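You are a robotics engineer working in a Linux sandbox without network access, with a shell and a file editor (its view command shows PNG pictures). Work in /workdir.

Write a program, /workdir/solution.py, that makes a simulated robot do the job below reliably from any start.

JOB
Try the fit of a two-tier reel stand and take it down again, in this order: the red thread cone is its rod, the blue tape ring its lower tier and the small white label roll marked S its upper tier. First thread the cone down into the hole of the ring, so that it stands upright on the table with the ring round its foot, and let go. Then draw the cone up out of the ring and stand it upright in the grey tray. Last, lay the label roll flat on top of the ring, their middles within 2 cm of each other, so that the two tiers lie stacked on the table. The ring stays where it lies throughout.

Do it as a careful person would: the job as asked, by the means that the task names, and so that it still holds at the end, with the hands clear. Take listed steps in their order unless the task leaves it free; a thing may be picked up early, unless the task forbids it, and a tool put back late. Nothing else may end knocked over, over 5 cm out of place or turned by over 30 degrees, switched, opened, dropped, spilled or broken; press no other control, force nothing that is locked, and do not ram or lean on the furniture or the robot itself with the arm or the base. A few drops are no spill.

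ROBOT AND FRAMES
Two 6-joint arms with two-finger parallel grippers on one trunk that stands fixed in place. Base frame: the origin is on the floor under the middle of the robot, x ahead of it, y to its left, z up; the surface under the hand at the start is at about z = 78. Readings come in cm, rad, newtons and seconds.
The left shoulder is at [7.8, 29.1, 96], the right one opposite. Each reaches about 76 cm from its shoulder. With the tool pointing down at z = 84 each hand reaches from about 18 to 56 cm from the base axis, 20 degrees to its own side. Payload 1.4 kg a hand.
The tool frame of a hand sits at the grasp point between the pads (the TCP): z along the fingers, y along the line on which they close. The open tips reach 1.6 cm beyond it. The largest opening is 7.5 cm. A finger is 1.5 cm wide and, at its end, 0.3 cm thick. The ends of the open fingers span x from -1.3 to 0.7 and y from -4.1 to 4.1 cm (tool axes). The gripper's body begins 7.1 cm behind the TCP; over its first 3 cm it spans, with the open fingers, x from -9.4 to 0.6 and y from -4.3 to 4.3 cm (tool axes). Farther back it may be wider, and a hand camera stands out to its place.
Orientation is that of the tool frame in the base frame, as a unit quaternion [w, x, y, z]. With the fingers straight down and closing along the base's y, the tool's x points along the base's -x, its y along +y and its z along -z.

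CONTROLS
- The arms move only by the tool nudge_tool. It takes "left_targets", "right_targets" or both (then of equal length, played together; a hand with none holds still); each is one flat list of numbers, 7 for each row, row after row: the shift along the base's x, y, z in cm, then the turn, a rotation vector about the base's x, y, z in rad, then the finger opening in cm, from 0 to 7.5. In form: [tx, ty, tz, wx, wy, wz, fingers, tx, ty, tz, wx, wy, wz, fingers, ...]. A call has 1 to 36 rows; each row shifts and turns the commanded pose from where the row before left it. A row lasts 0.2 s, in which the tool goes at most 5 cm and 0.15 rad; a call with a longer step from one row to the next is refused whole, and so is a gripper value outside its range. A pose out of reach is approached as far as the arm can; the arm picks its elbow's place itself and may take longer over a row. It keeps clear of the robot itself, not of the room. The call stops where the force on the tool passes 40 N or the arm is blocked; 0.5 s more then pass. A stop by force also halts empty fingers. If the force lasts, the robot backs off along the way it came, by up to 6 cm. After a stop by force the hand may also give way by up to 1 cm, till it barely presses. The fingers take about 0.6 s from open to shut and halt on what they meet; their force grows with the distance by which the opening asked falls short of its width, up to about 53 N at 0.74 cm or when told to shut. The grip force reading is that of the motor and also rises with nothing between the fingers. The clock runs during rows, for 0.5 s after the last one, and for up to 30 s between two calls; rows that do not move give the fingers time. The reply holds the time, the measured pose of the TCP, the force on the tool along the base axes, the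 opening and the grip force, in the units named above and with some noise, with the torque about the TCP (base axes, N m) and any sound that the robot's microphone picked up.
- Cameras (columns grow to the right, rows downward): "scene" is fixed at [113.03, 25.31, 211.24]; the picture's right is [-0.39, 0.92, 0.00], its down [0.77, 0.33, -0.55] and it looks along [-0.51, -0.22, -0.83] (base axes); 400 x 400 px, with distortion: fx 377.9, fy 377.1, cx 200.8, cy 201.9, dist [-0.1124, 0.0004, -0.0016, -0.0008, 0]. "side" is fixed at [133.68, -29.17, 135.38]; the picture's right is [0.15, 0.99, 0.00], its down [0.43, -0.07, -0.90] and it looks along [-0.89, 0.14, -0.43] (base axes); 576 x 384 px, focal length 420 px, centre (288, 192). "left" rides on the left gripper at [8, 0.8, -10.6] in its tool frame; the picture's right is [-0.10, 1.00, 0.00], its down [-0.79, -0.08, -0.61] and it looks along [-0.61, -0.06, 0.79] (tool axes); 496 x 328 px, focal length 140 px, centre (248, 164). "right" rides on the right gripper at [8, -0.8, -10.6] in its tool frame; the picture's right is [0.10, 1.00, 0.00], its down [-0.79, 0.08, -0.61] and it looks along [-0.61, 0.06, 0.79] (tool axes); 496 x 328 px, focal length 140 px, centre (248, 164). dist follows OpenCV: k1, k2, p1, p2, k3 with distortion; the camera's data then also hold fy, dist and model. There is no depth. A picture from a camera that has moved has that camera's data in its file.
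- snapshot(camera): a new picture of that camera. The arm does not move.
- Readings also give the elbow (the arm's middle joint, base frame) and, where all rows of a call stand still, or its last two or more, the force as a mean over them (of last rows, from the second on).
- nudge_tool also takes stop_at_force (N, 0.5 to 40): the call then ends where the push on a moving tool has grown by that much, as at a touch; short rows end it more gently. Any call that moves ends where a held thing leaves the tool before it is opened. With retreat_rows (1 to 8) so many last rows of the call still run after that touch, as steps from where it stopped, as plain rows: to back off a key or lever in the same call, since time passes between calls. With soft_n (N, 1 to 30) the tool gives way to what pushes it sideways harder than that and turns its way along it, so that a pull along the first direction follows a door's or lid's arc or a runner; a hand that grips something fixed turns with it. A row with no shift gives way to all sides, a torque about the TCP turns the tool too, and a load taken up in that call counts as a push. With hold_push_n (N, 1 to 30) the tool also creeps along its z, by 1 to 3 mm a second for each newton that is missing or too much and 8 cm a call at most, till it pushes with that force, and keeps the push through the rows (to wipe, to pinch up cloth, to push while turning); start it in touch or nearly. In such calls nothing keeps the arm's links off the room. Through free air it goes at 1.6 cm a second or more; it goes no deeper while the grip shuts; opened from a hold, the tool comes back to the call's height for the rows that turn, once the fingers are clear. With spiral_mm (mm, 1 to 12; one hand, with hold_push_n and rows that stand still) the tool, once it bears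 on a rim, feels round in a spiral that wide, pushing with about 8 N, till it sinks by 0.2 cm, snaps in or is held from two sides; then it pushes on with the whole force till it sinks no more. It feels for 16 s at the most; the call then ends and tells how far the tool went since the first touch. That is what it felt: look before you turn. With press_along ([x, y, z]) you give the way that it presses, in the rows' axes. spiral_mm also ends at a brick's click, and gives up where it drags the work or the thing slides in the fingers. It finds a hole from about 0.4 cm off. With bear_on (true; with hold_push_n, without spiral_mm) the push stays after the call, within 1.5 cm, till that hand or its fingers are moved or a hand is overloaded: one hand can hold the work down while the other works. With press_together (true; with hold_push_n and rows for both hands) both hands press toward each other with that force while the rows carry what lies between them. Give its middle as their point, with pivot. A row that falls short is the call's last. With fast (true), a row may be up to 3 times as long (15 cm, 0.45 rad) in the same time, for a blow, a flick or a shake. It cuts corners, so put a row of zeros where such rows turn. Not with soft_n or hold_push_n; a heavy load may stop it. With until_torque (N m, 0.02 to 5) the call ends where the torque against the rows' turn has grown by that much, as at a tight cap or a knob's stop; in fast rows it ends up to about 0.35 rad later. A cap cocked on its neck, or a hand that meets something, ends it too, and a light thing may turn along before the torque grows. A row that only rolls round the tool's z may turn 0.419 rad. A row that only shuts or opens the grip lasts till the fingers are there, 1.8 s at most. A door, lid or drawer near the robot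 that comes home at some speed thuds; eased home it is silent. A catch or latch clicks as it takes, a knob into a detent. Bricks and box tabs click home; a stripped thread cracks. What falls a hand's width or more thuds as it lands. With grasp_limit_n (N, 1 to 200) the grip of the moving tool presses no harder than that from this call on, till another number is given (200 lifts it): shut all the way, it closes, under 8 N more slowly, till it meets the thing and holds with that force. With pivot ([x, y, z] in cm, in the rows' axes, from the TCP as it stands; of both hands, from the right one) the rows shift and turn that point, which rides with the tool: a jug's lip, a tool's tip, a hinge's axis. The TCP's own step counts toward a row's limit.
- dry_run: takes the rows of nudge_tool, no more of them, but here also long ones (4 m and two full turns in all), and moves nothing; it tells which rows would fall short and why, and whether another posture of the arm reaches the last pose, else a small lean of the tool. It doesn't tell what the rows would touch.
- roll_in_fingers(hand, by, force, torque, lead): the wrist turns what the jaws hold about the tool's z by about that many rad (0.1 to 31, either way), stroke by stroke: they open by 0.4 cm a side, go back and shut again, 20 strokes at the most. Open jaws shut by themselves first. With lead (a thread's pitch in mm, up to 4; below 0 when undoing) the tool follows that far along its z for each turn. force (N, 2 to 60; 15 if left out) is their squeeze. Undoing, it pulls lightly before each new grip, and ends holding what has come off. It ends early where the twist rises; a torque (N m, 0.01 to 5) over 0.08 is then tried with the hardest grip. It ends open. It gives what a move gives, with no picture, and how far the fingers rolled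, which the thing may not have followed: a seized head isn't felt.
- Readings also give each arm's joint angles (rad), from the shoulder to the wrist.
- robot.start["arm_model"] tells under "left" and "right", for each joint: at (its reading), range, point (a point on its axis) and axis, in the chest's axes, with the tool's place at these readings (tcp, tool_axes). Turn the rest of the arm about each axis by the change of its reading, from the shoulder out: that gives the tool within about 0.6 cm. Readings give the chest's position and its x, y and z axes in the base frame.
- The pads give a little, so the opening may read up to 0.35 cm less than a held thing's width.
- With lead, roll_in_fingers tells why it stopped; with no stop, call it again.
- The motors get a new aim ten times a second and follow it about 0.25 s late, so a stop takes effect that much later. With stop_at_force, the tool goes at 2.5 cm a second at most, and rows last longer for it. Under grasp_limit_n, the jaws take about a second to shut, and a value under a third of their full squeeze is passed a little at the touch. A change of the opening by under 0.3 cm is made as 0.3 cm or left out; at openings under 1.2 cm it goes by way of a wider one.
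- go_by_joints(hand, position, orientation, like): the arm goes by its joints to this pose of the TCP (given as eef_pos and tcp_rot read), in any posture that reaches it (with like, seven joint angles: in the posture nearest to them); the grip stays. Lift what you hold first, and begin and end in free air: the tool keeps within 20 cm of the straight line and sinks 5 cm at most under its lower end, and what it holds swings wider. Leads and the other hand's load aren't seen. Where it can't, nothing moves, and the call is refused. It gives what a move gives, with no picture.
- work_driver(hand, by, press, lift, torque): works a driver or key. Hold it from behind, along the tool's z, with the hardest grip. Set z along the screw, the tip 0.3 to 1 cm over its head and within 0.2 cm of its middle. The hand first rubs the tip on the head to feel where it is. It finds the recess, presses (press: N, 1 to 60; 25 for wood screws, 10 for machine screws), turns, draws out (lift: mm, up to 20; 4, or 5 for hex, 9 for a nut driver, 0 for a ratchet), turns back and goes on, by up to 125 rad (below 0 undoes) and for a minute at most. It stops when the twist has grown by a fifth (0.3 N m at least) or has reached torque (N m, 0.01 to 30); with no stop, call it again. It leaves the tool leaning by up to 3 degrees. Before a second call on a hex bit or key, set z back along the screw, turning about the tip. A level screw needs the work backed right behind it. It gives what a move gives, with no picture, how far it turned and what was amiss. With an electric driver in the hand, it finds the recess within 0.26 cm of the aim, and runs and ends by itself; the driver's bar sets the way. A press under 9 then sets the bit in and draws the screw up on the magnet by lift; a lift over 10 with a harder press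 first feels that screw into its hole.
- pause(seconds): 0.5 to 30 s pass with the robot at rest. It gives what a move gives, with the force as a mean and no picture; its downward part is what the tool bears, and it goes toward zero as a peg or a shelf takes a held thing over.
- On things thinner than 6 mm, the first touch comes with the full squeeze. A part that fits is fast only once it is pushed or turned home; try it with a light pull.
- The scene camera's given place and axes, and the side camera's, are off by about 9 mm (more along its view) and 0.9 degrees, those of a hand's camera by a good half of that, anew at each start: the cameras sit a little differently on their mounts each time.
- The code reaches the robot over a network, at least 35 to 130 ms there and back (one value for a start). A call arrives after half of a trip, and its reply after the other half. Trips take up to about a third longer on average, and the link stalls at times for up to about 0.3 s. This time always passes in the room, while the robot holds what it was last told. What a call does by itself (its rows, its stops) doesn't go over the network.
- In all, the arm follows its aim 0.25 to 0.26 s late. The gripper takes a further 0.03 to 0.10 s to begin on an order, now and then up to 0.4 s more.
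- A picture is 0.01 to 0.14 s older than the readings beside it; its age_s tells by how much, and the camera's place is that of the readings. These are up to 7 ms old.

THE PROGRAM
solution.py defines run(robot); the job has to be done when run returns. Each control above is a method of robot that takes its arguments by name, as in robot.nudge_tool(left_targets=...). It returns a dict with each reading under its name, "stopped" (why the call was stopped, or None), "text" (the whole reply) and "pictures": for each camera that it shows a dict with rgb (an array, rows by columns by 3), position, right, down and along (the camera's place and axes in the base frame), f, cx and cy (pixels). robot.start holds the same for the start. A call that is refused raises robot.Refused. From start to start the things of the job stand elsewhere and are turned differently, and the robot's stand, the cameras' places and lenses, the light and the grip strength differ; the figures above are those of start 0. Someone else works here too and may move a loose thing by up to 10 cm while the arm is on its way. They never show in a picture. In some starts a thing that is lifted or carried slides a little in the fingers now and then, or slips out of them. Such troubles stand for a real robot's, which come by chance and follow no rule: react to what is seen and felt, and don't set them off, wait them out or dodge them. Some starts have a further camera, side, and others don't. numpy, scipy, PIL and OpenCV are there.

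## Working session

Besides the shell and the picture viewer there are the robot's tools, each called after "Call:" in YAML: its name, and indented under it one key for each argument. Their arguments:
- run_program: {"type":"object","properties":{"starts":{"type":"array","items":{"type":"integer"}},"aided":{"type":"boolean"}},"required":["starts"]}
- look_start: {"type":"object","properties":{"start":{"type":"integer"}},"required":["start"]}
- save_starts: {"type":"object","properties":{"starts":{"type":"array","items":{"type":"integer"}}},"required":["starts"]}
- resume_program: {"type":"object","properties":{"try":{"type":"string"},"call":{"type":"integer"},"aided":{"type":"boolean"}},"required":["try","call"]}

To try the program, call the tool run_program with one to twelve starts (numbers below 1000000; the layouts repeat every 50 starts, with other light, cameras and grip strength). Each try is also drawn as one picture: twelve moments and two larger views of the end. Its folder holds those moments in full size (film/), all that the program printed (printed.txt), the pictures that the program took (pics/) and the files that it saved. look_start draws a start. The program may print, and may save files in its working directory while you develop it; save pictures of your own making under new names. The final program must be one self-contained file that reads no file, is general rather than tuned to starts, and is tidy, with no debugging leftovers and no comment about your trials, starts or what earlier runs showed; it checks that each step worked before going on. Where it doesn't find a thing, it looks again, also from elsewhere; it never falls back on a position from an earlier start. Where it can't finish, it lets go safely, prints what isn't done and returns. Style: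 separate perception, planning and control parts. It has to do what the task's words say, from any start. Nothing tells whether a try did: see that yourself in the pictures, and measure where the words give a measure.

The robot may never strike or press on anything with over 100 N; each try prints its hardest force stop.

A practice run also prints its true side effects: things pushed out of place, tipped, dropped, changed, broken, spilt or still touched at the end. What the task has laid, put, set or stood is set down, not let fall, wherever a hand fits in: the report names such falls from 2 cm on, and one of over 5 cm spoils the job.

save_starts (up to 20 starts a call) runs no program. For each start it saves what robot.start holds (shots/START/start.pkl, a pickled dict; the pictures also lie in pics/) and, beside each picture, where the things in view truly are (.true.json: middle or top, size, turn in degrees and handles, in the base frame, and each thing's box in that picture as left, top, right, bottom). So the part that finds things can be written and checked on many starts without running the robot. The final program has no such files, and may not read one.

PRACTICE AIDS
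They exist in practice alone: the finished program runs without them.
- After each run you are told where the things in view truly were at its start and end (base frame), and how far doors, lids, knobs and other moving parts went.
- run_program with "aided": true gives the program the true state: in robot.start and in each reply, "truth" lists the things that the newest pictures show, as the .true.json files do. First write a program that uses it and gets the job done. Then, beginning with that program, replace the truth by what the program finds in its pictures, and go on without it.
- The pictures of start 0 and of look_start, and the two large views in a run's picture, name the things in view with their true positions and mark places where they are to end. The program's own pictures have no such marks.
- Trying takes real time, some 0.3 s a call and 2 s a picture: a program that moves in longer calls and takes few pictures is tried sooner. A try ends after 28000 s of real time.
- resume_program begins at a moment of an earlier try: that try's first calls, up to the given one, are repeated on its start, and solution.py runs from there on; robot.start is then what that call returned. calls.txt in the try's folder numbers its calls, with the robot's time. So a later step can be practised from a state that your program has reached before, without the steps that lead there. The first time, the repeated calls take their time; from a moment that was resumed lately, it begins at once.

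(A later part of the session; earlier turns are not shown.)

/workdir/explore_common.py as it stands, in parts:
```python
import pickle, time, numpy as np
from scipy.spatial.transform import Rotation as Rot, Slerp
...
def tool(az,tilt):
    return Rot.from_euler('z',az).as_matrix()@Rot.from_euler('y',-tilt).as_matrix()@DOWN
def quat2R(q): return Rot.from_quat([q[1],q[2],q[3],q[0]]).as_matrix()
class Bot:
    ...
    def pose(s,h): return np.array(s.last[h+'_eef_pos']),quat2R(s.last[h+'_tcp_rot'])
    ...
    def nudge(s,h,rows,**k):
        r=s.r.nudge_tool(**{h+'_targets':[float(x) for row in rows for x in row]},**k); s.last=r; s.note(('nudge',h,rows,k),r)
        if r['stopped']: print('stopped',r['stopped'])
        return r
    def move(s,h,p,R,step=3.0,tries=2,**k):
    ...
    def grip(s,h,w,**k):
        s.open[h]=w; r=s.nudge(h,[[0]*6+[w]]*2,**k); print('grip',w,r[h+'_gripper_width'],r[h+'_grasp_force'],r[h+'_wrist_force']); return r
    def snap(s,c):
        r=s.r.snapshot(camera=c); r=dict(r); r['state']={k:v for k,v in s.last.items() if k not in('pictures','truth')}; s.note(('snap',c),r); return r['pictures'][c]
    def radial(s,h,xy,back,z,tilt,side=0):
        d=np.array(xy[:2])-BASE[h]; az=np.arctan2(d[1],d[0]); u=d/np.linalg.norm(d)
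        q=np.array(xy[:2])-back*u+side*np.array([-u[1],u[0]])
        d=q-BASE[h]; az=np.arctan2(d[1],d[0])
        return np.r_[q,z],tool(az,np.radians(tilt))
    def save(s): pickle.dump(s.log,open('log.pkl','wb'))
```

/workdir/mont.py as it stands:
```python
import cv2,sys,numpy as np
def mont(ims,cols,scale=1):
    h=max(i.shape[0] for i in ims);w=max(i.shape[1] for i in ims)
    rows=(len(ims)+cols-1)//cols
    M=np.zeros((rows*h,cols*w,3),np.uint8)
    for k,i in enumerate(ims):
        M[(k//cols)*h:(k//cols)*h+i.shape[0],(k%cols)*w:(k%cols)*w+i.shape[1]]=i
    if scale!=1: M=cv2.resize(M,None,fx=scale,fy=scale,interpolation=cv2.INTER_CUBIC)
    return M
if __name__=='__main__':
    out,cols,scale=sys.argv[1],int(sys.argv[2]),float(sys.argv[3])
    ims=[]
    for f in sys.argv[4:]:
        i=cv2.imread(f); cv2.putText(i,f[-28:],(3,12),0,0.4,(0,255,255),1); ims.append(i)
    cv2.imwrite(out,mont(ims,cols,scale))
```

```bash
cd /workdir; cat > meas.py <<'E'
import numpy as np, cv2, pickle
from scipy.spatial.transform import Rotation as Rot
from scipy.ndimage import map_coordinates, gaussian_filter1d
from scipy.optimize import least_squares
D=dict(ring_R=5.55,ring_r=4.0,ring_h=2.45,roll_R=4.5,roll_r=1.25,roll_h=5.8,c_r0=3.0,c_z0=0.5,c_r1=3.4,c_z1=1.3,c_r2=2.15,c_z2=10.0,c_rn=1.25,c_h=11.8)
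def chans(rgb):
    f=rgb.astype(np.float32); r,g,b=f[...,0],f[...,1],f[...,2]
    return dict(red=r-g,blue=b-(r+g)/2,lum=(r+g+b)/3)
def proj(Pc,p): return np.stack([Pc[:,0]/Pc[:,2]*p['f']+p['cx'],Pc[:,1]/Pc[:,2]*p['f']+p['cy']],1)
def facing(a,b,phi,eye):
    nr,nz=b[1]-a[1],a[0]-b[0]
    return nr*(eye[0]*np.cos(phi)+eye[1]*np.sin(phi)-a[0])+nz*(eye[2]-a[1])>0
def samples(kind,eye,D):
    "list of (rkey,zkey,rkey2,zkey2,t,phi,chan,sign)"
    phi=np.arange(48)*np.pi/24; out=[]
    g=lambda k:D[k] if isinstance(k,str) else k
    def circ(a,m,ch,sg):
        for f in phi[m]: out.append((a,a,0,f,ch,sg))
    def hull(prof,ch,skip=()):
        v=[(g(a),g(b)) for a,b in prof]
        F=[facing(v[i],v[i+1],phi,eye) for i in range(len(v)-1)]
        for i in range(1,len(v)-1):
            if i not in skip: circ(prof[i],F[i-1]!=F[i],ch,1)
        for i in range(1,len(v)-2):
            a,b=v[i],v[i+1]; nr,nz=b[1]-a[1],a[0]-b[0]
            c=(a[0]-nz/nr*(eye[2]-a[1]))/np.hypot(*eye[:2])
            if abs(c)<0.98:
                n=int(np.hypot(nr,nz)/0.5)
                for s in(-1,1):
                    for t in (np.arange(n)+.5)/n: out.append((prof[i],prof[i+1],t,np.arctan2(eye[1],eye[0])+s*np.arccos(c),ch,1))
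        return F
    if kind=='ring':
        F=hull([(0,0),('ring_R',0),('ring_R','ring_h'),(0,'ring_h')],'blue')
        circ(('ring_R','ring_h'),F[1],'lum',1); circ(('ring_r','ring_h'),phi>-1,'blue',-1)
    if kind=='roll':
        circ(('roll_R','roll_h'),phi>-1,'lum',1); circ(('roll_r','roll_h'),phi>-1,'lum',-1)
    if kind=='cone':
        F=hull([(0,'c_z0'),('c_r0','c_z0'),('c_r1','c_z1'),('c_r2','c_z2'),(0,'c_z2')],'red')
        rel=np.cos(phi-np.arctan2(eye[1],eye[0]))
        out[:]=[o for o in out if not(o[0]==('c_r2','c_z2') and o[1]==o[0] and np.cos(o[3]-np.arctan2(eye[1],eye[0]))<-0.6)]
        if eye[2]>13: circ(('c_rn','c_h'),(rel>0.3)&(np.arange(48)%2==0),'lum',1)
    return out
def points(S,D):
    g=lambda k:D[k] if isinstance(k,str) else k
    A=np.array([[g(s[0][0]),g(s[0][1]),g(s[1][0]),g(s[1][1]),s[2],s[3]] for s in S])
    r=A[:,0]+(A[:,2]-A[:,0])*A[:,4]; z=A[:,1]+(A[:,3]-A[:,1])*A[:,4]; c,s=np.cos(A[:,5]),np.sin(A[:,5])
    P=np.stack([r*c,r*s,z],1); line=(A[:,1]!=A[:,3])[:,None]
    T=np.where(line,np.stack([(A[:,2]-A[:,0])*c,(A[:,2]-A[:,0])*s,A[:,3]-A[:,1]],1),np.stack([-s,c,0*c],1))
    return P,T,np.stack([-c,-s,0*c],1)
def search(p,C,R,t,objs,reach,D):
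    res=[]
    for kind,o in objs.items():
        S=samples(kind,t-o,D); P,T,I=points(S,D); Pc=(P+o-t)@R
        if Pc[:,2].min()<2: continue
        u=proj(Pc,p); tt=proj(Pc+1e-3*T@R,p)-u; ii=proj(Pc+1e-3*I@R,p)-u
        n=np.stack([-tt[:,1],tt[:,0]],1); n/=np.linalg.norm(n,axis=1)[:,None]; n*=np.sign((n*ii).sum(1))[:,None]
        st=np.arange(-reach-2,reach+2.01,0.25)
        for k,s in enumerate(S):
            if not(4<u[k,0]<491 and 4<u[k,1]<323): continue
            tn=np.array([n[k,1],-n[k,0]])
            q=u[k]+st[:,None]*n[k]
            pr=np.mean([map_coordinates(C[s[4]],[q[:,1]+j*tn[1],q[:,0]+j*tn[0]],order=1,mode='nearest') for j in(-.7,0,.7)],0)
            d=gaussian_filter1d(pr,2.5,order=1,mode='nearest')*4*s[5]; d2=d[8:-8]; j=np.argmax(d2)+8
            if d[j]<7 or j in(8,len(d)-9): continue
            off=st[j]+0.25*0.5*(d[j-1]-d[j+1])/(d[j-1]-2*d[j]+d[j+1]-1e-9)
            res.append((kind,s,u[k]+off*n[k],n[k],d[j]))
    return res
def resid(p,R,t,objs,res,D):
    P,_,_=points([r[1] for r in res],D); P=P+np.array([objs[r[0]] for r in res])
    return ((proj((P-t)@R,p)-np.array([r[2] for r in res]))*np.array([r[3] for r in res])).sum(1)
def camR(p): return Rot.from_matrix(np.stack([p['right'],p['down'],p['along']],1)).as_matrix()
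def solve(p,objs,D,x=None):
    C=chans(p['rgb']); R0=camR(p); t0=np.array(p['position'])
    reaches=(4,2,2) if x is not None else (14,10,6,4,2,2)
    x=np.zeros(6) if x is None else x
    for reach in reaches:
        res=search(p,C,Rot.from_rotvec(x[:3]).as_matrix()@R0,t0+x[3:],objs,reach,D)
        if len(res)<20: return None
        f=lambda x:np.r_[resid(p,Rot.from_rotvec(x[:3]).as_matrix()@R0,t0+x[3:],objs,res,D),x[:3]/0.06*reach/6,x[3:]/1.5*reach/6]
        r=least_squares(f,x,loss='soft_l1' if reach>5 else 'cauchy',f_scale=reach/5); x=r.x
    return x,res,r.fun[:-6]
NAMES={'thread cone':'cone','masking tape':'ring','label roll':'roll'}
def load(run):
    log=pickle.load(open(run+'/log.pkl','rb')); T={}; out=[]
    for tag,r in log:
        for t in r.get('truth',[]):
            if t['name'] in NAMES: T[NAMES[t['name']]]=np.r_[t['centre'][:2],78.]
        if tag[0]=='snap' and tag[1] in('left','right'): out.append((tag[1],r['pictures'][tag[1]],dict(T),r['state']))
    return log[0][1],out
E
cat > m1.py <<'E'
from meas import *
import meas,sys
from mont import mont
np.set_printoptions(precision=2,suppress=True,linewidth=150)
data=[]
for s in(0,1,3,4):
    st,out=load(f'runs/004_start{s}')
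    for i,(h,p,T,state) in enumerate(out):
        if i in(7,8,15,16): continue
        r=solve(p,T,D)
        if r is not None and np.mean(abs(r[2])<0.7)>0.6 and len(r[1])>130: data.append([s,i,h,p,T,state,r])
keys=[k for k in D if k not in('c_h','roll_h','ring_h')]
for it in range(4):
    # Schur-style update of the dimensions
    H=np.eye(len(keys))*1.;g=np.zeros(len(keys))
    for d in data:
        p,T=d[3],d[4]; d[6]=x,res,e=solve(p,T,D,d[6][0]); R0=camR(p);t0=np.array(p['position'])
        f=lambda x,D:resid(p,Rot.from_rotvec(x[:3]).as_matrix()@R0,t0+x[3:],T,res,D)
        w=1/np.sqrt(1+(e/.4)**2)
        Jx=np.stack([(f(x+1e-4*np.eye(6)[i],D)-e)/1e-4 for i in range(6)],1)*w[:,None]
        Jd=np.stack([(f(x,{**D,k:D[k]+1e-4})-e)/1e-4 for k in keys],1)*w[:,None]
        Q=Jd-Jx@np.linalg.lstsq(Jx,Jd,rcond=None)[0]; H+=Q.T@Q; g+=Q.T@(e*w)
    for k,v in zip(keys,-np.linalg.solve(H,g)): D[k]+=v
    print({k:round(float(v),2) for k,v in D.items()})
ims=[]
for s,i,h,p,T,state,(x,res,e) in data:
    R0=camR(p); az=np.arctan2(R0[1,2],R0[0,2]); Z=Rot.from_euler('z',-az).as_matrix()
    tcp=np.array(state[h+'_eef_pos']); dt=Rot.from_rotvec(x[:3]).apply(tcp-p['position'])+p['position']+x[3:]-tcp
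    print(s,i,h,len(res),'med %.2f'%np.median(abs(e)),'rot(rad,tan,z)',np.degrees(Z@x[:3]),'cam',Z@x[3:],'tcp',Z@dt)
pickle.dump((D,data),open('m1.pkl','wb'))
E
time python3 m1.py
```

```text
{'ring_R': 5.62, 'ring_r': 4.1, 'ring_h': 2.45, 'roll_R': 4.53, 'roll_r': 1.23, 'roll_h': 5.8, 'c_r0': 3.29, 'c_z0': 0.83, 'c_r1': 3.4, 'c_z1': 1.16, 'c_r2': 2.28, 'c_z2': 9.94, 'c_rn': 1.26, 'c_h': 11.8}
{'ring_R': 5.63, 'ring_r': 4.12, 'ring_h': 2.45, 'roll_R': 4.53, 'roll_r': 1.22, 'roll_h': 5.8, 'c_r0': 3.36, 'c_z0': 0.9, 'c_r1': 3.4, 'c_z1': 1.16, 'c_r2': 2.3, 'c_z2': 9.93, 'c_rn': 1.28, 'c_h': 11.8}
{'ring_R': 5.64, 'ring_r': 4.13, 'ring_h': 2.45, 'roll_R': 4.54, 'roll_r': 1.22, 'roll_h': 5.8, 'c_r0': 3.35, 'c_z0': 0.9, 'c_r1': 3.39, 'c_z1': 1.25, 'c_r2': 2.3, 'c_z2': 9.93, 'c_rn': 1.29, 'c_h': 11.8}
{'ring_R': 5.64, 'ring_r': 4.13, 'ring_h': 2.45, 'roll_R': 4.54, 'roll_r': 1.22, 'roll_h': 5.8, 'c_r0': 3.35, 'c_z0': 0.9, 'c_r1': 3.38, 'c_z1': 1.3, 'c_r2': 2.3, 'c_z2': 9.93, 'c_rn': 1.29, 'c_h': 11.8}
0 0 left 298 med 0.14 rot(rad,tan,z) [ 2.86  1.95 -0.64] cam [-1.01  0.63  0.5 ] tcp [-1.2   0.77  0.09]
0 1 left 261 med 0.16 rot(rad,tan,z) [2.65 2.12 0.6 ] cam [-1.07  0.61 -0.15] tcp [-1.11  0.8  -0.64]
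0 2 left 275 med 0.18 rot(rad,tan,z) [2.65 2.15 0.51] cam [-1.04  0.61 -0.15] tcp [-1.08  0.77 -0.65]
0 3 left 209 med 0.20 rot(rad,tan,z) [3.01 2.13 0.63] cam [-1.03  0.77 -0.23] tcp [-1.07  0.97 -0.72]
0 4 left 180 med 0.14 rot(rad,tan,z) [2.83 2.31 0.69] cam [-1.1   0.75 -0.13] tcp [-1.14  0.97 -0.66]
0 9 right 143 med 0.09 rot(rad,tan,z) [ 0.83  1.94 -1.4 ] cam [ 0.19 -0.13  0.52] tcp [-0.06 -0.3   0.15]
0 13 right 173 med 0.08 rot(rad,tan,z) [ 0.84  2.7  -0.99] cam [-0.32 -1.24  0.27] tcp [-0.58 -1.37 -0.31]
0 14 right 199 med 0.09 rot(rad,tan,z) [ 0.88  2.6  -0.59] cam [-0.52 -1.26 -0.13] tcp [-0.62 -1.36 -0.72]
1 0 left 287 med 0.18 rot(rad,tan,z) [-0.61  2.46  1.96] cam [-0.05  0.07  0.3 ] tcp [-0.3   0.42 -0.22]
1 1 left 299 med 0.25 rot(rad,tan,z) [-1.04  2.47  1.31] cam [-0.17  0.11 -0.16] tcp [-0.21  0.4  -0.73]
1 2 left 297 med 0.27 rot(rad,tan,z) [-1.11  2.52  1.35] cam [-0.15  0.16 -0.17] tcp [-0.2   0.45 -0.76]
1 3 left 216 med 0.15 rot(rad,tan,z) [-0.75  3.04  1.41] cam [-0.16  0.51 -0.19] tcp [-0.22  0.83 -0.9 ]
1 4 left 206 med 0.18 rot(rad,tan,z) [-0.75  2.91  1.39] cam [-0.23  0.44 -0.3 ] tcp [-0.29  0.75 -0.98]
1 9 right 272 med 0.12 rot(rad,tan,z) [-3.59  3.56  5.49] cam [ 1.41 -0.45  0.37] tcp [ 0.91  0.11 -0.32]
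1 10 right 219 med 0.08 rot(rad,tan,z) [-3.74  3.66  5.42] cam [ 1.37 -0.47  0.45] tcp [ 0.86  0.08 -0.27]
1 11 right 198 med 0.08 rot(rad,tan,z) [-4.49  3.97  4.99] cam [ 1.3  -0.36  0.39] tcp [ 0.88  0.25 -0.47]
1 12 right 230 med 0.13 rot(rad,tan,z) [-5.35  4.2   3.7 ] cam [ 1.15 -0.39  0.43] tcp [ 0.96  0.25 -0.56]
1 13 right 252 med 0.10 rot(rad,tan,z) [-4.82  4.29  4.76] cam [ 1.39 -0.78  0.41] tcp [ 0.94 -0.26 -0.52]
1 14 right 161 med 0.08 rot(rad,tan,z) [-5.57  4.21  3.56] cam [ 1.1  -0.89  0.23] tcp [ 0.92 -0.3  -0.77]
3 0 left 287 med 0.15 rot(rad,tan,z) [0.56 0.57 1.77] cam [-0.03  0.07  0.59] tcp [-0.09  0.5   0.47]
3 1 left 297 med 0.17 rot(rad,tan,z) [0.02 0.59 1.41] cam [-0.14  0.09  0.36] tcp [-0.15  0.42  0.23]
3 2 left 284 med 0.19 rot(rad,tan,z) [-0.12  0.57  1.49] cam [-0.11  0.15  0.3 ] tcp [-0.12  0.49  0.16]
3 3 left 211 med 0.14 rot(rad,tan,z) [0.14 0.73 1.66] cam [-0.12  0.26  0.2 ] tcp [-0.14  0.65  0.03]
3 4 left 186 med 0.16 rot(rad,tan,z) [0.22 0.71 1.69] cam [-0.19  0.24  0.16] tcp [-0.21  0.63 -0.01]
3 6 left 188 med 0.19 rot(rad,tan,z) [0.18 0.54 1.45] cam [0.14 0.1  0.49] tcp [0.09 0.42 0.37]
3 9 right 298 med 0.08 rot(rad,tan,z) [-0.73  3.37 -1.33] cam [0.63 0.39 0.35] tcp [ 0.18  0.04 -0.29]
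3 10 right 246 med 0.12 rot(rad,tan,z) [-0.73  3.32 -1.26] cam [0.59 0.33 0.25] tcp [ 0.15 -0.01 -0.39]
3 11 right 216 med 0.12 rot(rad,tan,z) [-0.49  3.42 -1.31] cam [0.55 0.27 0.07] tcp [ 0.22 -0.05 -0.65]
3 12 right 201 med 0.12 rot(rad,tan,z) [-0.12  3.51 -1.19] cam [ 0.52  0.29 -0.11] tcp [ 0.38  0.01 -0.91]
3 13 right 298 med 0.08 rot(rad,tan,z) [-0.61  3.68 -1.34] cam [ 0.4  -0.18  0.15] tcp [ 0.04 -0.53 -0.62]
3 14 right 256 med 0.12 rot(rad,tan,z) [-0.29  3.71 -1.17] cam [ 0.31 -0.19 -0.13] tcp [ 0.16 -0.48 -0.98]
4 0 left 300 med 0.16 rot(rad,tan,z) [2.18 1.54 0.18] cam [-0.58 -0.31  0.59] tcp [-0.72 -0.07  0.26]
4 1 left 273 med 0.18 rot(rad,tan,z) [1.87 1.41 0.66] cam [-0.76 -0.14  0.05] tcp [-0.78  0.04 -0.28]
4 2 left 259 med 0.22 rot(rad,tan,z) [1.79 1.45 0.62] cam [-0.71 -0.28  0.05] tcp [-0.73 -0.11 -0.29]
4 3 left 217 med 0.14 rot(rad,tan,z) [1.95 1.56 0.83] cam [-0.65 -0.03 -0.09] tcp [-0.68  0.2  -0.45]
4 4 left 194 med 0.15 rot(rad,tan,z) [2.06 1.56 0.87] cam [-0.68 -0.13 -0.11] tcp [-0.71  0.11 -0.47]
4 6 left 186 med 0.16 rot(rad,tan,z) [ 1.82  1.33 -0.13] cam [-0.63 -0.2   0.45] tcp [-0.76 -0.05  0.17]
4 9 right 275 med 0.15 rot(rad,tan,z) [-2.74 -0.69  1.09] cam [-0.9   0.45  1.23] tcp [-0.81  0.32  1.37]
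4 10 right 221 med 0.11 rot(rad,tan,z) [-2.75 -0.66  1.12] cam [-1.    0.46  1.17] tcp [-0.92  0.34  1.3 ]
4 11 right 182 med 0.11 rot(rad,tan,z) [-2.72 -0.68  0.68] cam [-1.18  0.39  0.94] tcp [-1.11  0.29  1.09]
4 12 right 164 med 0.19 rot(rad,tan,z) [-2.72 -0.47 -0.03] cam [-1.37  0.41  0.73] tcp [-1.35  0.32  0.84]
4 13 right 298 med 0.17 rot(rad,tan,z) [-2.85 -0.42  0.69] cam [-0.8   0.47  1.17] tcp [-0.76  0.35  1.26]
4 14 right 206 med 0.14 rot(rad,tan,z) [-2.78 -0.53  0.14] cam [-1.16  0.45  0.74] tcp [-1.15  0.39  0.86]
real	0m30.062s
user	0m29.597s
sys	0m0.211s
```

```bash
cd /workdir; sed -i 's/^import pickle, time, numpy as np/import pickle, time, numpy as np, builtins\n_F=open("out.txt","w")\ndef print(*a): builtins.print(*a,file=_F,flush=True)/' explore_common.py; cat explore_common.py > solution.py; cat >> solution.py <<'E'
def run(robot):
    b=Bot(robot); T=b.truth
    for h,y in(('right',-30),('left',30)):
        b.move(h,*b.radial(h,(48,y),0,106,72),tries=1)
        for w in(7.5,5.5,3.5,1.5): b.grip(h,w); b.snap(h)
        b.grip(h,7.5)
    b.move('right',np.array([40,-6,98.]),tool(np.radians(25),0),tries=1)
    b.move('left',np.array([36,8,96.]),tool(np.radians(-65),np.radians(50)),tries=1); b.snap('left')
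    b.grip('right',0); b.snap('left')
    b.save()
E
```

```text
(no output)
```

Call:
run_program:
  starts: [0,3,5]

```text
start 0: the program ran to its end; ended at 27 s after 25 calls; force stops 0; side effects: none; picture: runs/005_start0/film.png
truly, at the start (base frame, cm): thread cone middle [36.8, 19.2, 83.9], turned 40.0 degrees; olive table leaf top [41.5, -8.0, 78.0], turned -90.0 degrees; label tray top [51.5, 35.5, 78.4], turned 87.0 degrees; label roll middle [48.6, -39.3, 80.9], turned -61.0 degrees; masking tape middle [40.5, 2.6, 79.2], turned -90.0 degrees; sorting tray middle [51.5, 35.5, 80.0], turned 87.0 degrees; shirt back panel middle [69.0, -14.1, 78.3], its own corners [[59.4, 14.8, 78.3], [60.0, -42.5, 78.2], [63.8, -40.6, 78.4], [71.1, 2.0, 78.5]], 57% lying open
truly, at the end (base frame, cm): thread cone middle [36.8, 19.2, 83.9], turned 40.0 degrees; olive table leaf top [41.5, -8.0, 78.0], turned -90.0 degrees; label tray top [51.5, 35.5, 78.4], turned 87.0 degrees; label roll middle [48.6, -39.3, 80.9], turned -61.0 degrees; masking tape middle [40.5, 2.6, 79.2], turned -90.0 degrees; sorting tray middle [51.5, 35.5, 80.0], turned 87.0 degrees; shirt back panel middle [69.0, -14.1, 78.3], its own corners [[59.4, 14.8, 78.3], [60.0, -42.5, 78.2], [63.8, -40.6, 78.4], [71.1, 2.0, 78.5]], 57% lying open; shirt back panel middle [77.3, -13.2, 78.2], its own corners [[58.4, 14.3, 78.2], [59.8, -41.2, 78.2], [94.6, -38.8, 78.2], [87.6, 6.3, 78.3]], 100% lying open; shirt back panel middle [77.6, -12.3, 78.0], its own corners [[57.9, 16.2, 78.0], [60.4, -42.3, 78.0], [95.4, -38.6, 78.0], [92.6, 16.3, 78.0]], 100% lying open; shirt back panel middle [77.9, -13.9, 78.1], its own corners [[59.2, 15.6, 78.1], [60.1, -44.2,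 78.0], [95.4, -41.1, 78.0], [93.1, 14.2, 78.1]], 100% lying open; looped cloth scrap middle [71.0, 28.7, 78.5]

start 3: the program ran to its end; ended at 29 s after 25 calls; force stops 0; side effects: none; picture: runs/005_start3/film.png
truly, at the start (base frame, cm): thread cone middle [39.0, 13.6, 83.9], turned 15.0 degrees; olive table leaf top [46.5, -8.0, 78.0], turned -90.0 degrees; label tray top [48.8, 31.8, 78.4], turned 152.0 degrees; label roll middle [50.1, -21.3, 80.9], turned -22.0 degrees; masking tape middle [45.6, -2.6, 79.2], turned -90.0 degrees; sorting tray middle [48.8, 31.8, 80.0], turned 152.0 degrees
truly, at the end (base frame, cm): thread cone middle [39.0, 13.6, 83.9], turned 15.0 degrees; olive table leaf top [46.5, -8.0, 78.0], turned -90.0 degrees; label tray top [48.8, 31.8, 78.4], turned 152.0 degrees; label roll middle [50.1, -21.3, 80.9], turned -22.0 degrees; masking tape middle [45.6, -2.6, 79.2], turned -90.0 degrees; sorting tray middle [48.8, 31.8, 80.0], turned 152.0 degrees; shirt back panel middle [74.0, -14.1, 78.3], its own corners [[64.4, 14.8, 78.3], [65.0, -42.5, 78.2], [68.8, -40.6, 78.4], [76.1, 2.0, 78.5]], 57% lying open

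start 5: the program ran to its end; ended at 27 s after 25 calls; force stops 0; side effects: none; picture: runs/005_start5/film.png
truly, at the start (base frame, cm): thread cone middle [46.3, 8.0, 83.9], turned -89.0 degrees; olive table leaf top [51.5, -8.0, 78.0], turned -90.0 degrees; label tray top [57.7, 26.3, 78.4], turned 89.0 degrees; label roll middle [52.7, -20.3, 80.9], turned 164.0 degrees; masking tape middle [61.1, 6.2, 79.2], turned -90.0 degrees; sorting tray middle [57.7, 26.3, 80.0], turned 89.0 degrees
truly, at the end (base frame, cm): thread cone middle [46.3, 8.0, 83.9], turned -89.0 degrees; olive table leaf top [51.5, -8.0, 78.0], turned -90.0 degrees; label tray top [57.7, 26.3, 78.4], turned 89.0 degrees; label roll middle [52.7, -20.3, 80.9], turned 164.0 degrees; masking tape middle [61.1, 6.2, 79.2], turned -90.0 degrees; sorting tray middle [57.7, 26.3, 80.0], turned 89.0 degrees; shirt back panel middle [79.0, -14.1, 78.3], its own corners [[69.4, 14.8, 78.3], [70.0, -42.5, 78.2], [73.8, -40.6, 78.4], [81.1, 2.0, 78.5]], 57% lying open
```

```bash
cd /workdir; python3 - <<'E'
import cv2,glob
from mont import mont
ims=[]
for s in(0,3,5):
    L=sorted(glob.glob(f'runs/005_start{s}/pics/0*_left.png'));R=sorted(glob.glob(f'runs/005_start{s}/pics/0*_right.png'))
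    ims+=[cv2.imread(f) for f in(R[1],L[1],L[5])]
M=mont(ims,3)
L=sorted(glob.glob(f'runs/005_start0/pics/0*_left.png'))
cv2.imwrite('v/a.png',M)
E
```

```text
(no output)
```

View /workdir/v/a.png

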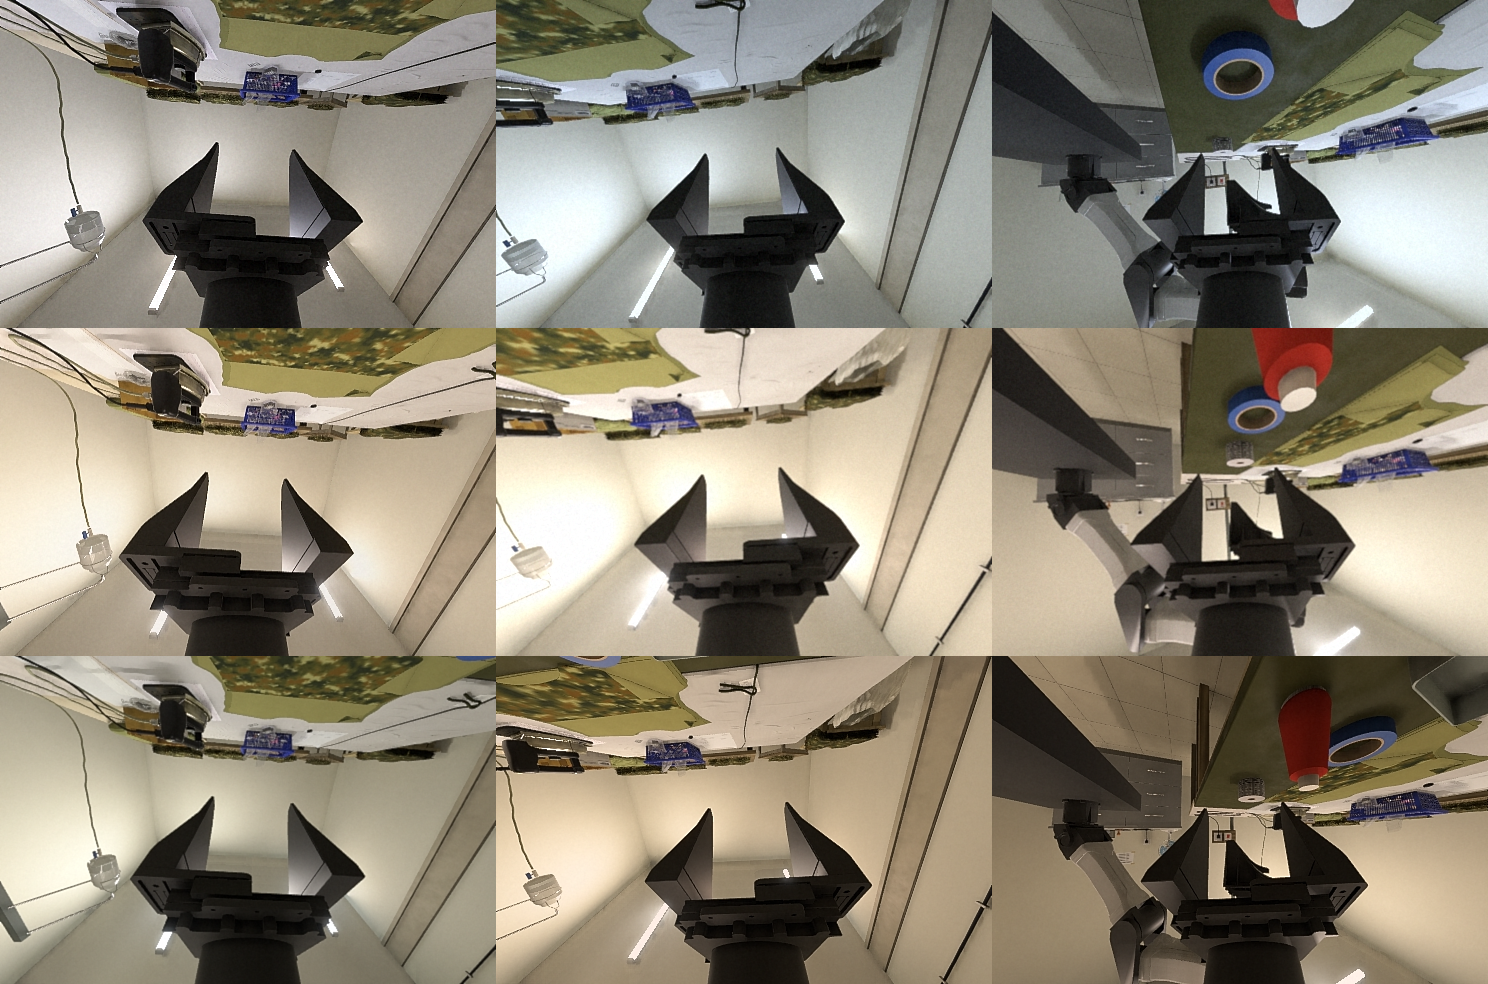

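```bash
cd /workdir; cat > m2.py <<'E'
from meas import *
from explore_common import quat2R
np.set_printoptions(precision=2,suppress=True,linewidth=170)
Z=np.array([1.45,1.0,0.5,0,-1,-2,-3,-4,-5.])
nI=7
G0=np.r_[np.full(9,0.55),np.interp(-Z,[-1.6,0,5],[.25,.55,2.6]),np.interp(-Z[:nI],[-1.6,0,3],[-.4,-.9,-2.5]),0.3]
def model(G,w):
    out=[];tan=[];sg=[];kind=[]
    for s in(-1,1):
        O=np.stack([G[:9],s*(w/2+G[9:18]),Z],1); I=np.stack([G[18:25],np.full(nI,s*w/2),Z[:nI]],1)
        for L,k in((O,1),(I,-1)):
            for a,b in zip(L[:-1],L[1:]):
                for t in(.17,.5,.83): out.append(a+(b-a)*t);tan.append(b-a);sg.append([0,-s*k,0])
        out.append([G[25],s*(w/2+.1),1.6]);tan.append([0,1,0]);sg.append([0,0,-1])
    return np.array(out),np.array(tan,float),np.array(sg,float)
def cam(c,x): return Rot.from_rotvec(x[:3]).as_matrix()@c['R'],c['t']+x[3:]
def srch(c,v,G,x,reach):
    R,t=cam(c,x);p=v['p'];P,T,I=model(G,v['w']);Pc=(P-t)@R
    u=proj(Pc,p); tt=proj(Pc+1e-3*T@R,p)-u; ii=proj(Pc+1e-3*I@R,p)-u
    n=np.stack([-tt[:,1],tt[:,0]],1); n/=np.linalg.norm(n,axis=1)[:,None]; n*=np.sign((n*ii).sum(1))[:,None]
    st=np.arange(-reach-2,reach+2.01,0.25); q=u[:,None]+st[None,:,None]*n[:,None]
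    pr=map_coordinates(v['lum'],[q[...,1],q[...,0]],order=1); d=-gaussian_filter1d(pr,2.5,order=1,axis=1,mode='nearest')*4
    j=d[:,8:-8].argmax(1)+8;k=np.arange(len(j)); a,b,cc=d[k,j-1],d[k,j],d[k,j+1]
    off=st[j]+.125*np.clip((a-cc)/(a-2*b+cc-1e-9),-1,1); v['u']=u+off[:,None]*n;v['n']=n;v['ok']=(b>8)&(j>8)&(j<len(st)-9)
def res(c,G,x):
    R,t=cam(c,x)
    return np.concatenate([(((proj((model(G,v['w'])[0]-t)@R,v['p'])-v['u'])*v['n']).sum(1))[v['ok']] for v in c['v']])
def mk(p,state,h):
    Rt=quat2R(state[h+'_tcp_rot']); return dict(R=Rt.T@camR(p),t=Rt.T@(p['position']-state[h+'_eef_pos']),v=[],x=np.zeros(6))
if __name__=='__main__':
  cams=[]
  for s in(0,3,5):
    st,out=load(f'runs/005_start{s}')
    for o in(out[:4],out[4:8]):
        c=mk(o[0][1],o[0][3],o[0][0]); cams.append(c)
        for h,p,_,state in o: c['v'].append(dict(p=p,w=state[h+'_gripper_width'],lum=chans(p['rgb'])['lum']))
  print(cams[0]['t'],cams[0]['R'],cams[1]['t'])
  G=G0.copy()
  for it,reach in enumerate((10,8,6,4,3,2,2,2)):
    for c in cams:
        for v in c['v']: srch(c,v,G,c['x'],reach)
    def f(y):
        g=y[:26];X=y[26:].reshape(-1,6)
        return np.concatenate([res(c,g,x) for c,x in zip(cams,X)]+[(X[:,:3]/0.006*.5).ravel(),(X[:,3:]/.3*.5).ravel(),(g-G0)*(20 if it<2 else .3)])
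    r=least_squares(f,np.r_[G,np.concatenate([c['x'] for c in cams])],loss='soft_l1',f_scale=.5,max_nfev=6)
    G=r.x[:26]
    for c,x in zip(cams,r.x[26:].reshape(-1,6)): c['x']=x
  print(Z,G[:9],G[9:18],G[18:25],G[25],sep='\n')
  for c in cams: print(np.degrees(c['x'][:3]),c['x'][3:],np.median(abs(res(c,G,c['x']))).round(2),np.std(res(c,G,c['x'])).round(2))
  pickle.dump(G,open('G.pkl','wb'))
  c=cams[0];v=c['v'][0];im=cv2.resize(v['p']['rgb'][130:240,130:380,::-1],None,fx=6,fy=6,interpolation=cv2.INTER_CUBIC)
  R,t=cam(c,c['x'])
  for u in proj((model(G,v['w'])[0]-t)@R,v['p']): cv2.circle(im,(int((u[0]-130+.5)*6),int((u[1]-130+.5)*6)),1,(0,0,255),-1)
  cv2.imwrite('v/a.png',im)
E
time python3 m2.py
```

```text
[  7.99  -0.77 -10.62] [[ 0.09 -0.79 -0.61]
 [ 1.    0.08  0.06]
 [ 0.   -0.61  0.79]] [  7.98   0.84 -10.59]
[ 1.45  1.    0.5   0.   -1.   -2.   -3.   -4.   -5.  ]
[0.88 0.88 0.85 0.85 0.83 0.87 0.84 0.83 0.86]
[0.28 0.36 0.46 0.55 0.73 1.09 1.54 1.98 2.35]
[-0.22 -0.63 -1.14 -1.54 -2.15 -2.73 -3.12]
0.8389903492953408
[ 0.51 -0.4  -0.42] [ 0.03 -0.59 -0.12] 0.11 0.27
[-0.44  0.22 -0.37] [ 0.82  0.2  -0.66] 0.09 0.24
[-0.36  0.06 -0.13] [-0.04  0.18  0.27] 0.1 0.25
[-0.3  -0.07  0.3 ] [-0.31  0.22 -0.09] 0.1 0.3
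[-0.1  -0.13 -0.01] [-0.39 -0.39  0.16] 0.11 0.26
[-0.22  0.26 -0.26] [ 0.2  -0.39  0.15] 0.1 0.24
real	0m12.608s
user	0m14.083s
sys	0m0.191s
```

View /workdir/v/a.png

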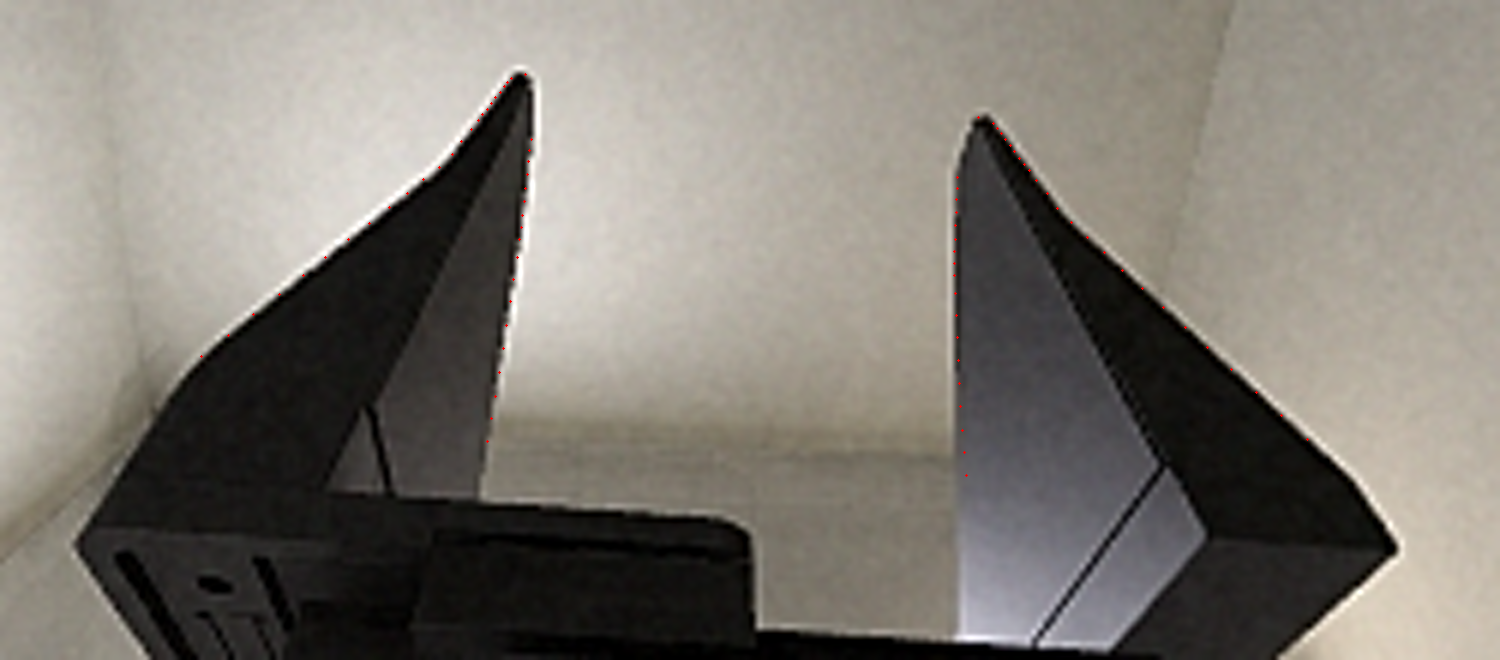

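```bash
cd /workdir; cat explore_common.py > solution.py; cat >> solution.py <<'E'
def run(robot):
    b=Bot(robot); T=b.truth
    b.move('right',*b.radial('right',(30,-42),0,103,20),tries=1)
    h='left'
    b.move(h,*b.radial(h,(58,30),0,100,40),tries=1)
    def rep(tag,p):
        print(tag,(b.pose(h)[0]-p).round(2),b.last[h+'_wrist_force'],b.last['time_s'])
    p=np.array([58,30,100.])
    for i in range(2): b.last=robot.pause(seconds=0.5); rep('pause',p)
    for i in range(3): b.nudge(h,[[0]*6+[7.5]]*2); rep('zero',p)
    for d in ([0,0,-.5],)*5+([.15,0,0],)*4+([-.15,0,0],)*4+([0,.15,0],)*3+([0,-.15,0],)*3+([0,0,.5],)*4:
        p=p+d; b.nudge(h,[list(d)+[0,0,0,7.5]]); rep(d,p)
    for d in ([0,0,-3],[0,0,3],[0,0,-3],[3,0,0],[-3,0,0],[0,3,0],[0,-3,0]):
        p=p+d; b.nudge(h,[list(np.array(d)/6)+[0,0,0,7.5]]*6); rep(d,p)
        b.nudge(h,[[0]*6+[7.5]]*4); rep('  zero',p)
    for d in ([0,0,-3],[0,0,3]):
        p=p+d; r=b.nudge(h,[list(np.array(d)/6)+[0,0,0,7.5]]*6,stop_at_force=4); rep(d,p)
E
```

```text
(no output)
```

Call:
run_program:
  starts: [1]

```text
start 1: the program ran to its end; ended at 56 s after 46 calls; force stops 0; side effects: none; picture: runs/006_start1/film.png
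truly, at the start (base frame, cm): thread cone middle [42.7, 18.3, 83.9], turned 44.0 degrees; olive table leaf top [51.5, -3.0, 78.0], turned -90.0 degrees; label tray top [60.9, 36.9, 78.4], turned 18.0 degrees; label roll middle [52.2, -19.4, 80.9], turned -22.0 degrees; masking tape middle [57.9, -1.6, 79.2], turned -90.0 degrees
truly, at the end (base frame, cm): thread cone middle [42.7, 18.3, 83.9], turned 44.0 degrees; olive table leaf top [51.5, -3.0, 78.0], turned -90.0 degrees; label tray top [60.9, 36.9, 78.4], turned 18.0 degrees; label roll middle [52.2, -19.4, 80.9], turned -22.0 degrees; masking tape middle [57.9, -1.6, 79.2], turned -90.0 degrees; sorting tray middle [60.9, 36.9, 80.0], turned 18.0 degrees; looped cloth scrap middle [81.0, 33.7, 78.5]; bundle ticket middle [81.6, 36.9, 78.0], its own corners [[78.0, 38.5, 78.0], [79.1, 34.0, 78.0], [85.1, 35.4, 78.0], [84.1, 39.9, 78.0]], 100% lying open
```

```bash
cd /workdir; cat runs/006_start1/out.txt
```

```text
right to [ 30. -42. 103.] err [-0.38  0.45 -0.08] [-0.1  0.5 -0. ] F [-1.4, 2.2, -2.4] w 7.49 0.1
left to [ 58.  30. 100.] err [-0.22  0.19  0.07] [ 0.   0.2 -0.4] F [-6.0, 0.2, -1.7] w 7.49 0.1
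pause [-0.22  0.19  0.07] [-5.1, 0.1, -2.5] 7.8
pause [-0.22  0.19  0.08] [-5.3, 0.4, -2.6] 8.9
zero [-0.21  0.19  0.08] [-5.9, 0.6, -3.0] 9.9
zero [-0.21  0.18  0.08] [-6.1, 0.0, -2.3] 10.9
zero [-0.2   0.18  0.08] [-5.4, 0.9, -1.1] 12.0
[0, 0, -0.5] [-0.03  0.24  0.62] [4.4, 0.5, 1.6] 12.8
[0, 0, -0.5] [-0.1   0.22  0.39] [6.6, -0.1, 3.4] 13.7
[0, 0, -0.5] [-0.16  0.18  0.28] [3.1, 0.3, 3.4] 14.5
[0, 0, -0.5] [-0.09  0.17  0.39] [0.4, 0.2, 2.7] 15.3
[0, 0, -0.5] [-0.08  0.15  0.42] [4.5, 1.6, 1.6] 16.1
[0.15, 0, 0] [-0.23  0.15  0.39] [0.2, 0.6, 0.6] 17.0
[0.15, 0, 0] [-0.34  0.14  0.39] [-4.5, 1.2, -0.7] 17.8
[0.15, 0, 0] [-0.34  0.14  0.35] [-5.4, 0.7, -1.4] 18.6
[0.15, 0, 0] [-0.27  0.1   0.45] [-7.4, 0.7, -1.3] 19.5
[-0.15, 0, 0] [-0.12  0.1   0.47] [-5.6, -0.2, -2.2] 20.3
[-0.15, 0, 0] [0.04 0.12 0.49] [0.8, 1.4, 1.6] 21.1
[-0.15, 0, 0] [0.14 0.09 0.42] [2.2, 0.9, 1.0] 22.0
[-0.15, 0, 0] [ 0.04  0.1  -0.04] [-2.0, 0.5, -0.7] 22.8
[0, 0.15, 0] [ 0.03 -0.01 -0.03] [2.3, 0.1, 0.8] 23.6
[0, 0.15, 0] [ 0.1  -0.17 -0.15] [9.4, 0.2, 2.2] 24.5
[0, 0.15, 0] [ 0.05 -0.1  -0.26] [3.6, -0.2, 0.0] 25.3
[0, -0.15, 0] [ 0.05 -0.13 -0.25] [3.4, 0.7, 0.1] 26.1
[0, -0.15, 0] [ 0.06  0.02 -0.24] [6.0, 0.3, 1.8] 27.0
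[0, -0.15, 0] [ 0.07  0.1  -0.27] [4.0, 0.6, 1.1] 27.8
[0, 0, 0.5] [-0.14  0.1  -0.82] [0.6, 0.8, -1.0] 28.6
[0, 0, 0.5] [ 0.07  0.12 -0.44] [-0.4, -0.2, -0.7] 29.4
[0, 0, 0.5] [-0.05  0.09 -0.64] [4.8, 0.2, -0.6] 30.3
[0, 0, 0.5] [ 0.01  0.08 -0.48] [-2.4, -0.2, -2.7] 31.3
[0, 0, -3] [ 0.01  0.05 -0.29] [6.1, 0.3, 1.9] 33.1
  zero [ 0.    0.04 -0.28] [4.4, 1.0, 1.1] 34.6
[0, 0, 3] [-0.02  0.03 -0.72] [-7.0, 0.9, -3.9] 36.4
  zero [ 0.    0.04 -0.67] [-2.0, 0.1, -2.3] 37.9
[0, 0, -3] [0.12 0.02 0.01] [3.6, 0.0, 1.7] 39.7
  zero [0.12 0.01 0.  ] [4.3, 0.6, 0.5] 41.1
[3, 0, 0] [-0.06  0.06  0.5 ] [-9.1, 0.1, -2.2] 43.0
  zero [-0.05  0.05  0.51] [-6.0, 0.5, -1.1] 44.4
[-3, 0, 0] [-0.05  0.02 -0.62] [6.3, 0.2, 0.8] 46.2
  zero [-0.06  0.02 -0.63] [5.5, 0.5, 1.6] 47.7
[0, 3, 0] [-0.16 -0.25 -0.6 ] [2.8, -0.3, -0.2] 49.5
  zero [-0.16 -0.24 -0.59] [1.7, -0.3, -0.7] 50.9
[0, -3, 0] [-0.09  0.13 -0.54] [5.7, 0.9, 1.5] 52.8
  zero [-0.1   0.12 -0.55] [4.0, 0.0, 1.6] 54.2
stopped stopped in row 3 (left hand): the force on the tool changed by as much as was asked; the commanded pose now lies on the row's line, as far along as the tool got
[0, 0, -3] [-0.16  0.09  1.97] [-3.0, 0.5, -1.7] 55.3
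stopped stopped in row 2 (left hand): the force on the tool changed by as much as was asked; the commanded pose now lies on the row's line, as far along as the tool got
[0, 0, 3] [-0.07  0.16 -1.23] [4.4, -0.4, 0.9] 56.3
```

```bash
cd /workdir; cat > c1.py <<'E'
import pickle,json,glob,numpy as np,cv2
from mont import mont
def truth(s):
    T={}
    for f in glob.glob(f'shots/{s}/pics/*.true.json'):
        for t in json.load(open(f))['things']: T[t['name']]=t
    return T
def project(p,P):
    R=np.stack([p['right'],p['down'],p['along']],1); Q=(np.atleast_2d(P)-p['position'])@R; u=Q[:,:2]/Q[:,2:]
    if 'dist' in p: u=u*(1+p['dist'][0]*(u**2).sum(1))[:,None]
    return u*p['f']+[p['cx'],p['cy']]
if __name__=='__main__':
  ims=[]
  for s in range(30):
    d=pickle.load(open(f'shots/{s}/start.pkl','rb'));T=truth(s)
    for c in('scene','left'):
        p=d['pictures'][c]; im=cv2.GaussianBlur(p['rgb'].astype(np.float32),(0,0),1.2)+2
        def col(P):
            u=project(p,P).round().astype(int); ok=(u>=0).all(1)&(u[:,0]<im.shape[1])&(u[:,1]<im.shape[0]); u=u[ok]
            return np.median(im[u[:,1],u[:,0]],0) if len(u) else np.full(3,np.nan)
        g=np.stack(np.meshgrid(np.linspace(-1,1,9),np.linspace(-1,1,9),[0]),-1).reshape(-1,3)
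        leaf=np.array(T['olive table leaf']['top']); tb=col(leaf+g*[8,40,0]); tr=col(np.array(T['label tray']['top'])+g*4+[0,0,2]); wh=col(leaf+[28,45,0]+g*5); ro=col(np.array(T['label roll']['centre'])+[0,0,2.9]+g*2.5)
        f=lambda c:np.log(c/tb)
        h=lambda c:'%.2f %.2f %.2f'%(f(c)[0]-f(c)[1],f(c)[2]-f(c)[1],f(c)[1])
        if s<14: print(s,c,tb.round(),'tray',h(tr),'| white',h(wh),'| roll',h(ro))
        if s<10:
            L=np.log(im/tb); a=L[...,0]-L[...,1]; b=L[...,2]-L[...,1]
            ims.append(np.clip(np.stack([128+b*200,L[...,1]*60+100,128+a*700],-1),0,255).astype(np.uint8))
  cv2.imwrite('v/a.png',mont(ims[:12],4,0.8))
E
python3 c1.py
```

```text
0 scene [71. 70. 46.] tray -0.08 0.39 0.70 | white -0.00 0.41 0.92 | roll 0.03 0.40 0.82
0 left [75. 79. 58.] tray -0.03 0.32 0.40 | white 0.04 0.33 -0.67 | roll 0.02 0.27 0.04
1 scene [60. 59. 36.] tray -0.08 0.41 0.76 | white -0.01 0.43 1.03 | roll 0.01 0.44 1.00
1 left [68. 67. 47.] tray -0.08 0.31 0.75 | white -0.06 0.28 0.56 | roll -0.04 -0.00 0.16
2 scene [72. 68. 41.] tray -0.05 0.40 0.74 | white -0.01 0.43 0.93 | roll 0.01 0.44 0.90
2 left [85. 80. 56.] tray -0.08 0.26 0.70 | white -0.02 0.29 1.03 | roll 0.01 0.23 0.34
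3 scene [85. 80. 54.] tray -0.10 0.30 0.69 | white -0.03 0.33 0.97 | roll -0.01 0.34 0.93
3 left [104.  93.  63.] tray 0.00 0.21 -0.66 | white -0.08 0.33 0.97 | roll -0.07 0.33 0.88
4 scene [64. 65. 41.] tray -0.07 0.39 0.66 | white -0.01 0.40 0.81 | roll 0.02 0.42 1.05
4 left [87. 84. 57.] tray 0.02 0.29 -0.63 | white 0.03 0.25 -0.72 | roll 0.01 0.36 0.89
5 scene [64. 57. 31.] tray -0.09 0.43 0.63 | white -0.02 0.46 0.91 | roll 0.00 0.44 0.74
5 left [73. 65. 40.] tray -0.06 0.34 0.77 | white 0.04 0.28 -0.63 | roll 0.04 0.25 0.24
6 scene [73. 70. 47.] tray -0.08 0.38 0.73 | white -0.02 0.39 0.96 | roll -0.00 0.40 0.92
6 left [109. 108.  85.] tray -0.06 0.29 0.21 | white -0.03 0.27 0.80 | roll -0.05 -0.06 0.09
7 scene [73. 70. 42.] tray -0.08 0.40 0.67 | white -0.01 0.42 1.00 | roll 0.01 0.43 0.95
7 left [113. 108.  74.] tray 0.02 0.23 -0.55 | white 0.01 0.26 -0.67 | roll -0.03 0.35 0.74
8 scene [67. 67. 43.] tray -0.07 0.38 0.64 | white 0.00 0.41 0.95 | roll 0.03 0.41 0.90
8 left [88. 85. 57.] tray 0.04 0.25 -0.59 | white 0.04 0.25 -0.69 | roll 0.02 0.35 0.90
9 scene [58. 55. 34.] tray -0.08 0.39 0.65 | white -0.01 0.42 0.91 | roll 0.06 0.39 0.78
9 left [89. 84. 56.] tray 0.02 0.31 -0.47 | white 0.02 0.31 -0.59 | roll -0.01 0.35 0.79
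10 scene [61. 59. 38.] tray -0.06 0.36 0.72 | white 0.01 0.37 0.99 | roll 0.04 0.39 1.07
10 left [70. 64. 43.] tray -0.04 0.32 0.13 | white 0.04 0.28 -0.72 | roll 0.01 0.29 0.22
11 scene [87. 80. 48.] tray -0.08 0.39 0.56 | white -0.01 0.41 0.81 | roll 0.01 0.43 0.88
11 left [85. 78. 50.] tray 0.01 0.29 -0.53 | white 0.03 0.31 -0.65 | roll 0.01 0.37 0.53
12 scene [83. 85. 58.] tray -0.06 0.35 0.65 | white 0.01 0.36 0.93 | roll 0.04 0.36 0.81
12 left [96. 98. 71.] tray -0.06 0.29 0.60 | white 0.03 0.31 -0.44 | roll 0.03 0.32 0.70
13 scene [72. 68. 40.] tray -0.07 0.39 0.79 | white -0.01 0.42 1.00 | roll 0.03 0.43 1.02
13 left [80. 73. 47.] tray 0.01 0.22 -0.68 | white -0.10 0.28 0.35 | roll -0.02 0.15 0.31
```

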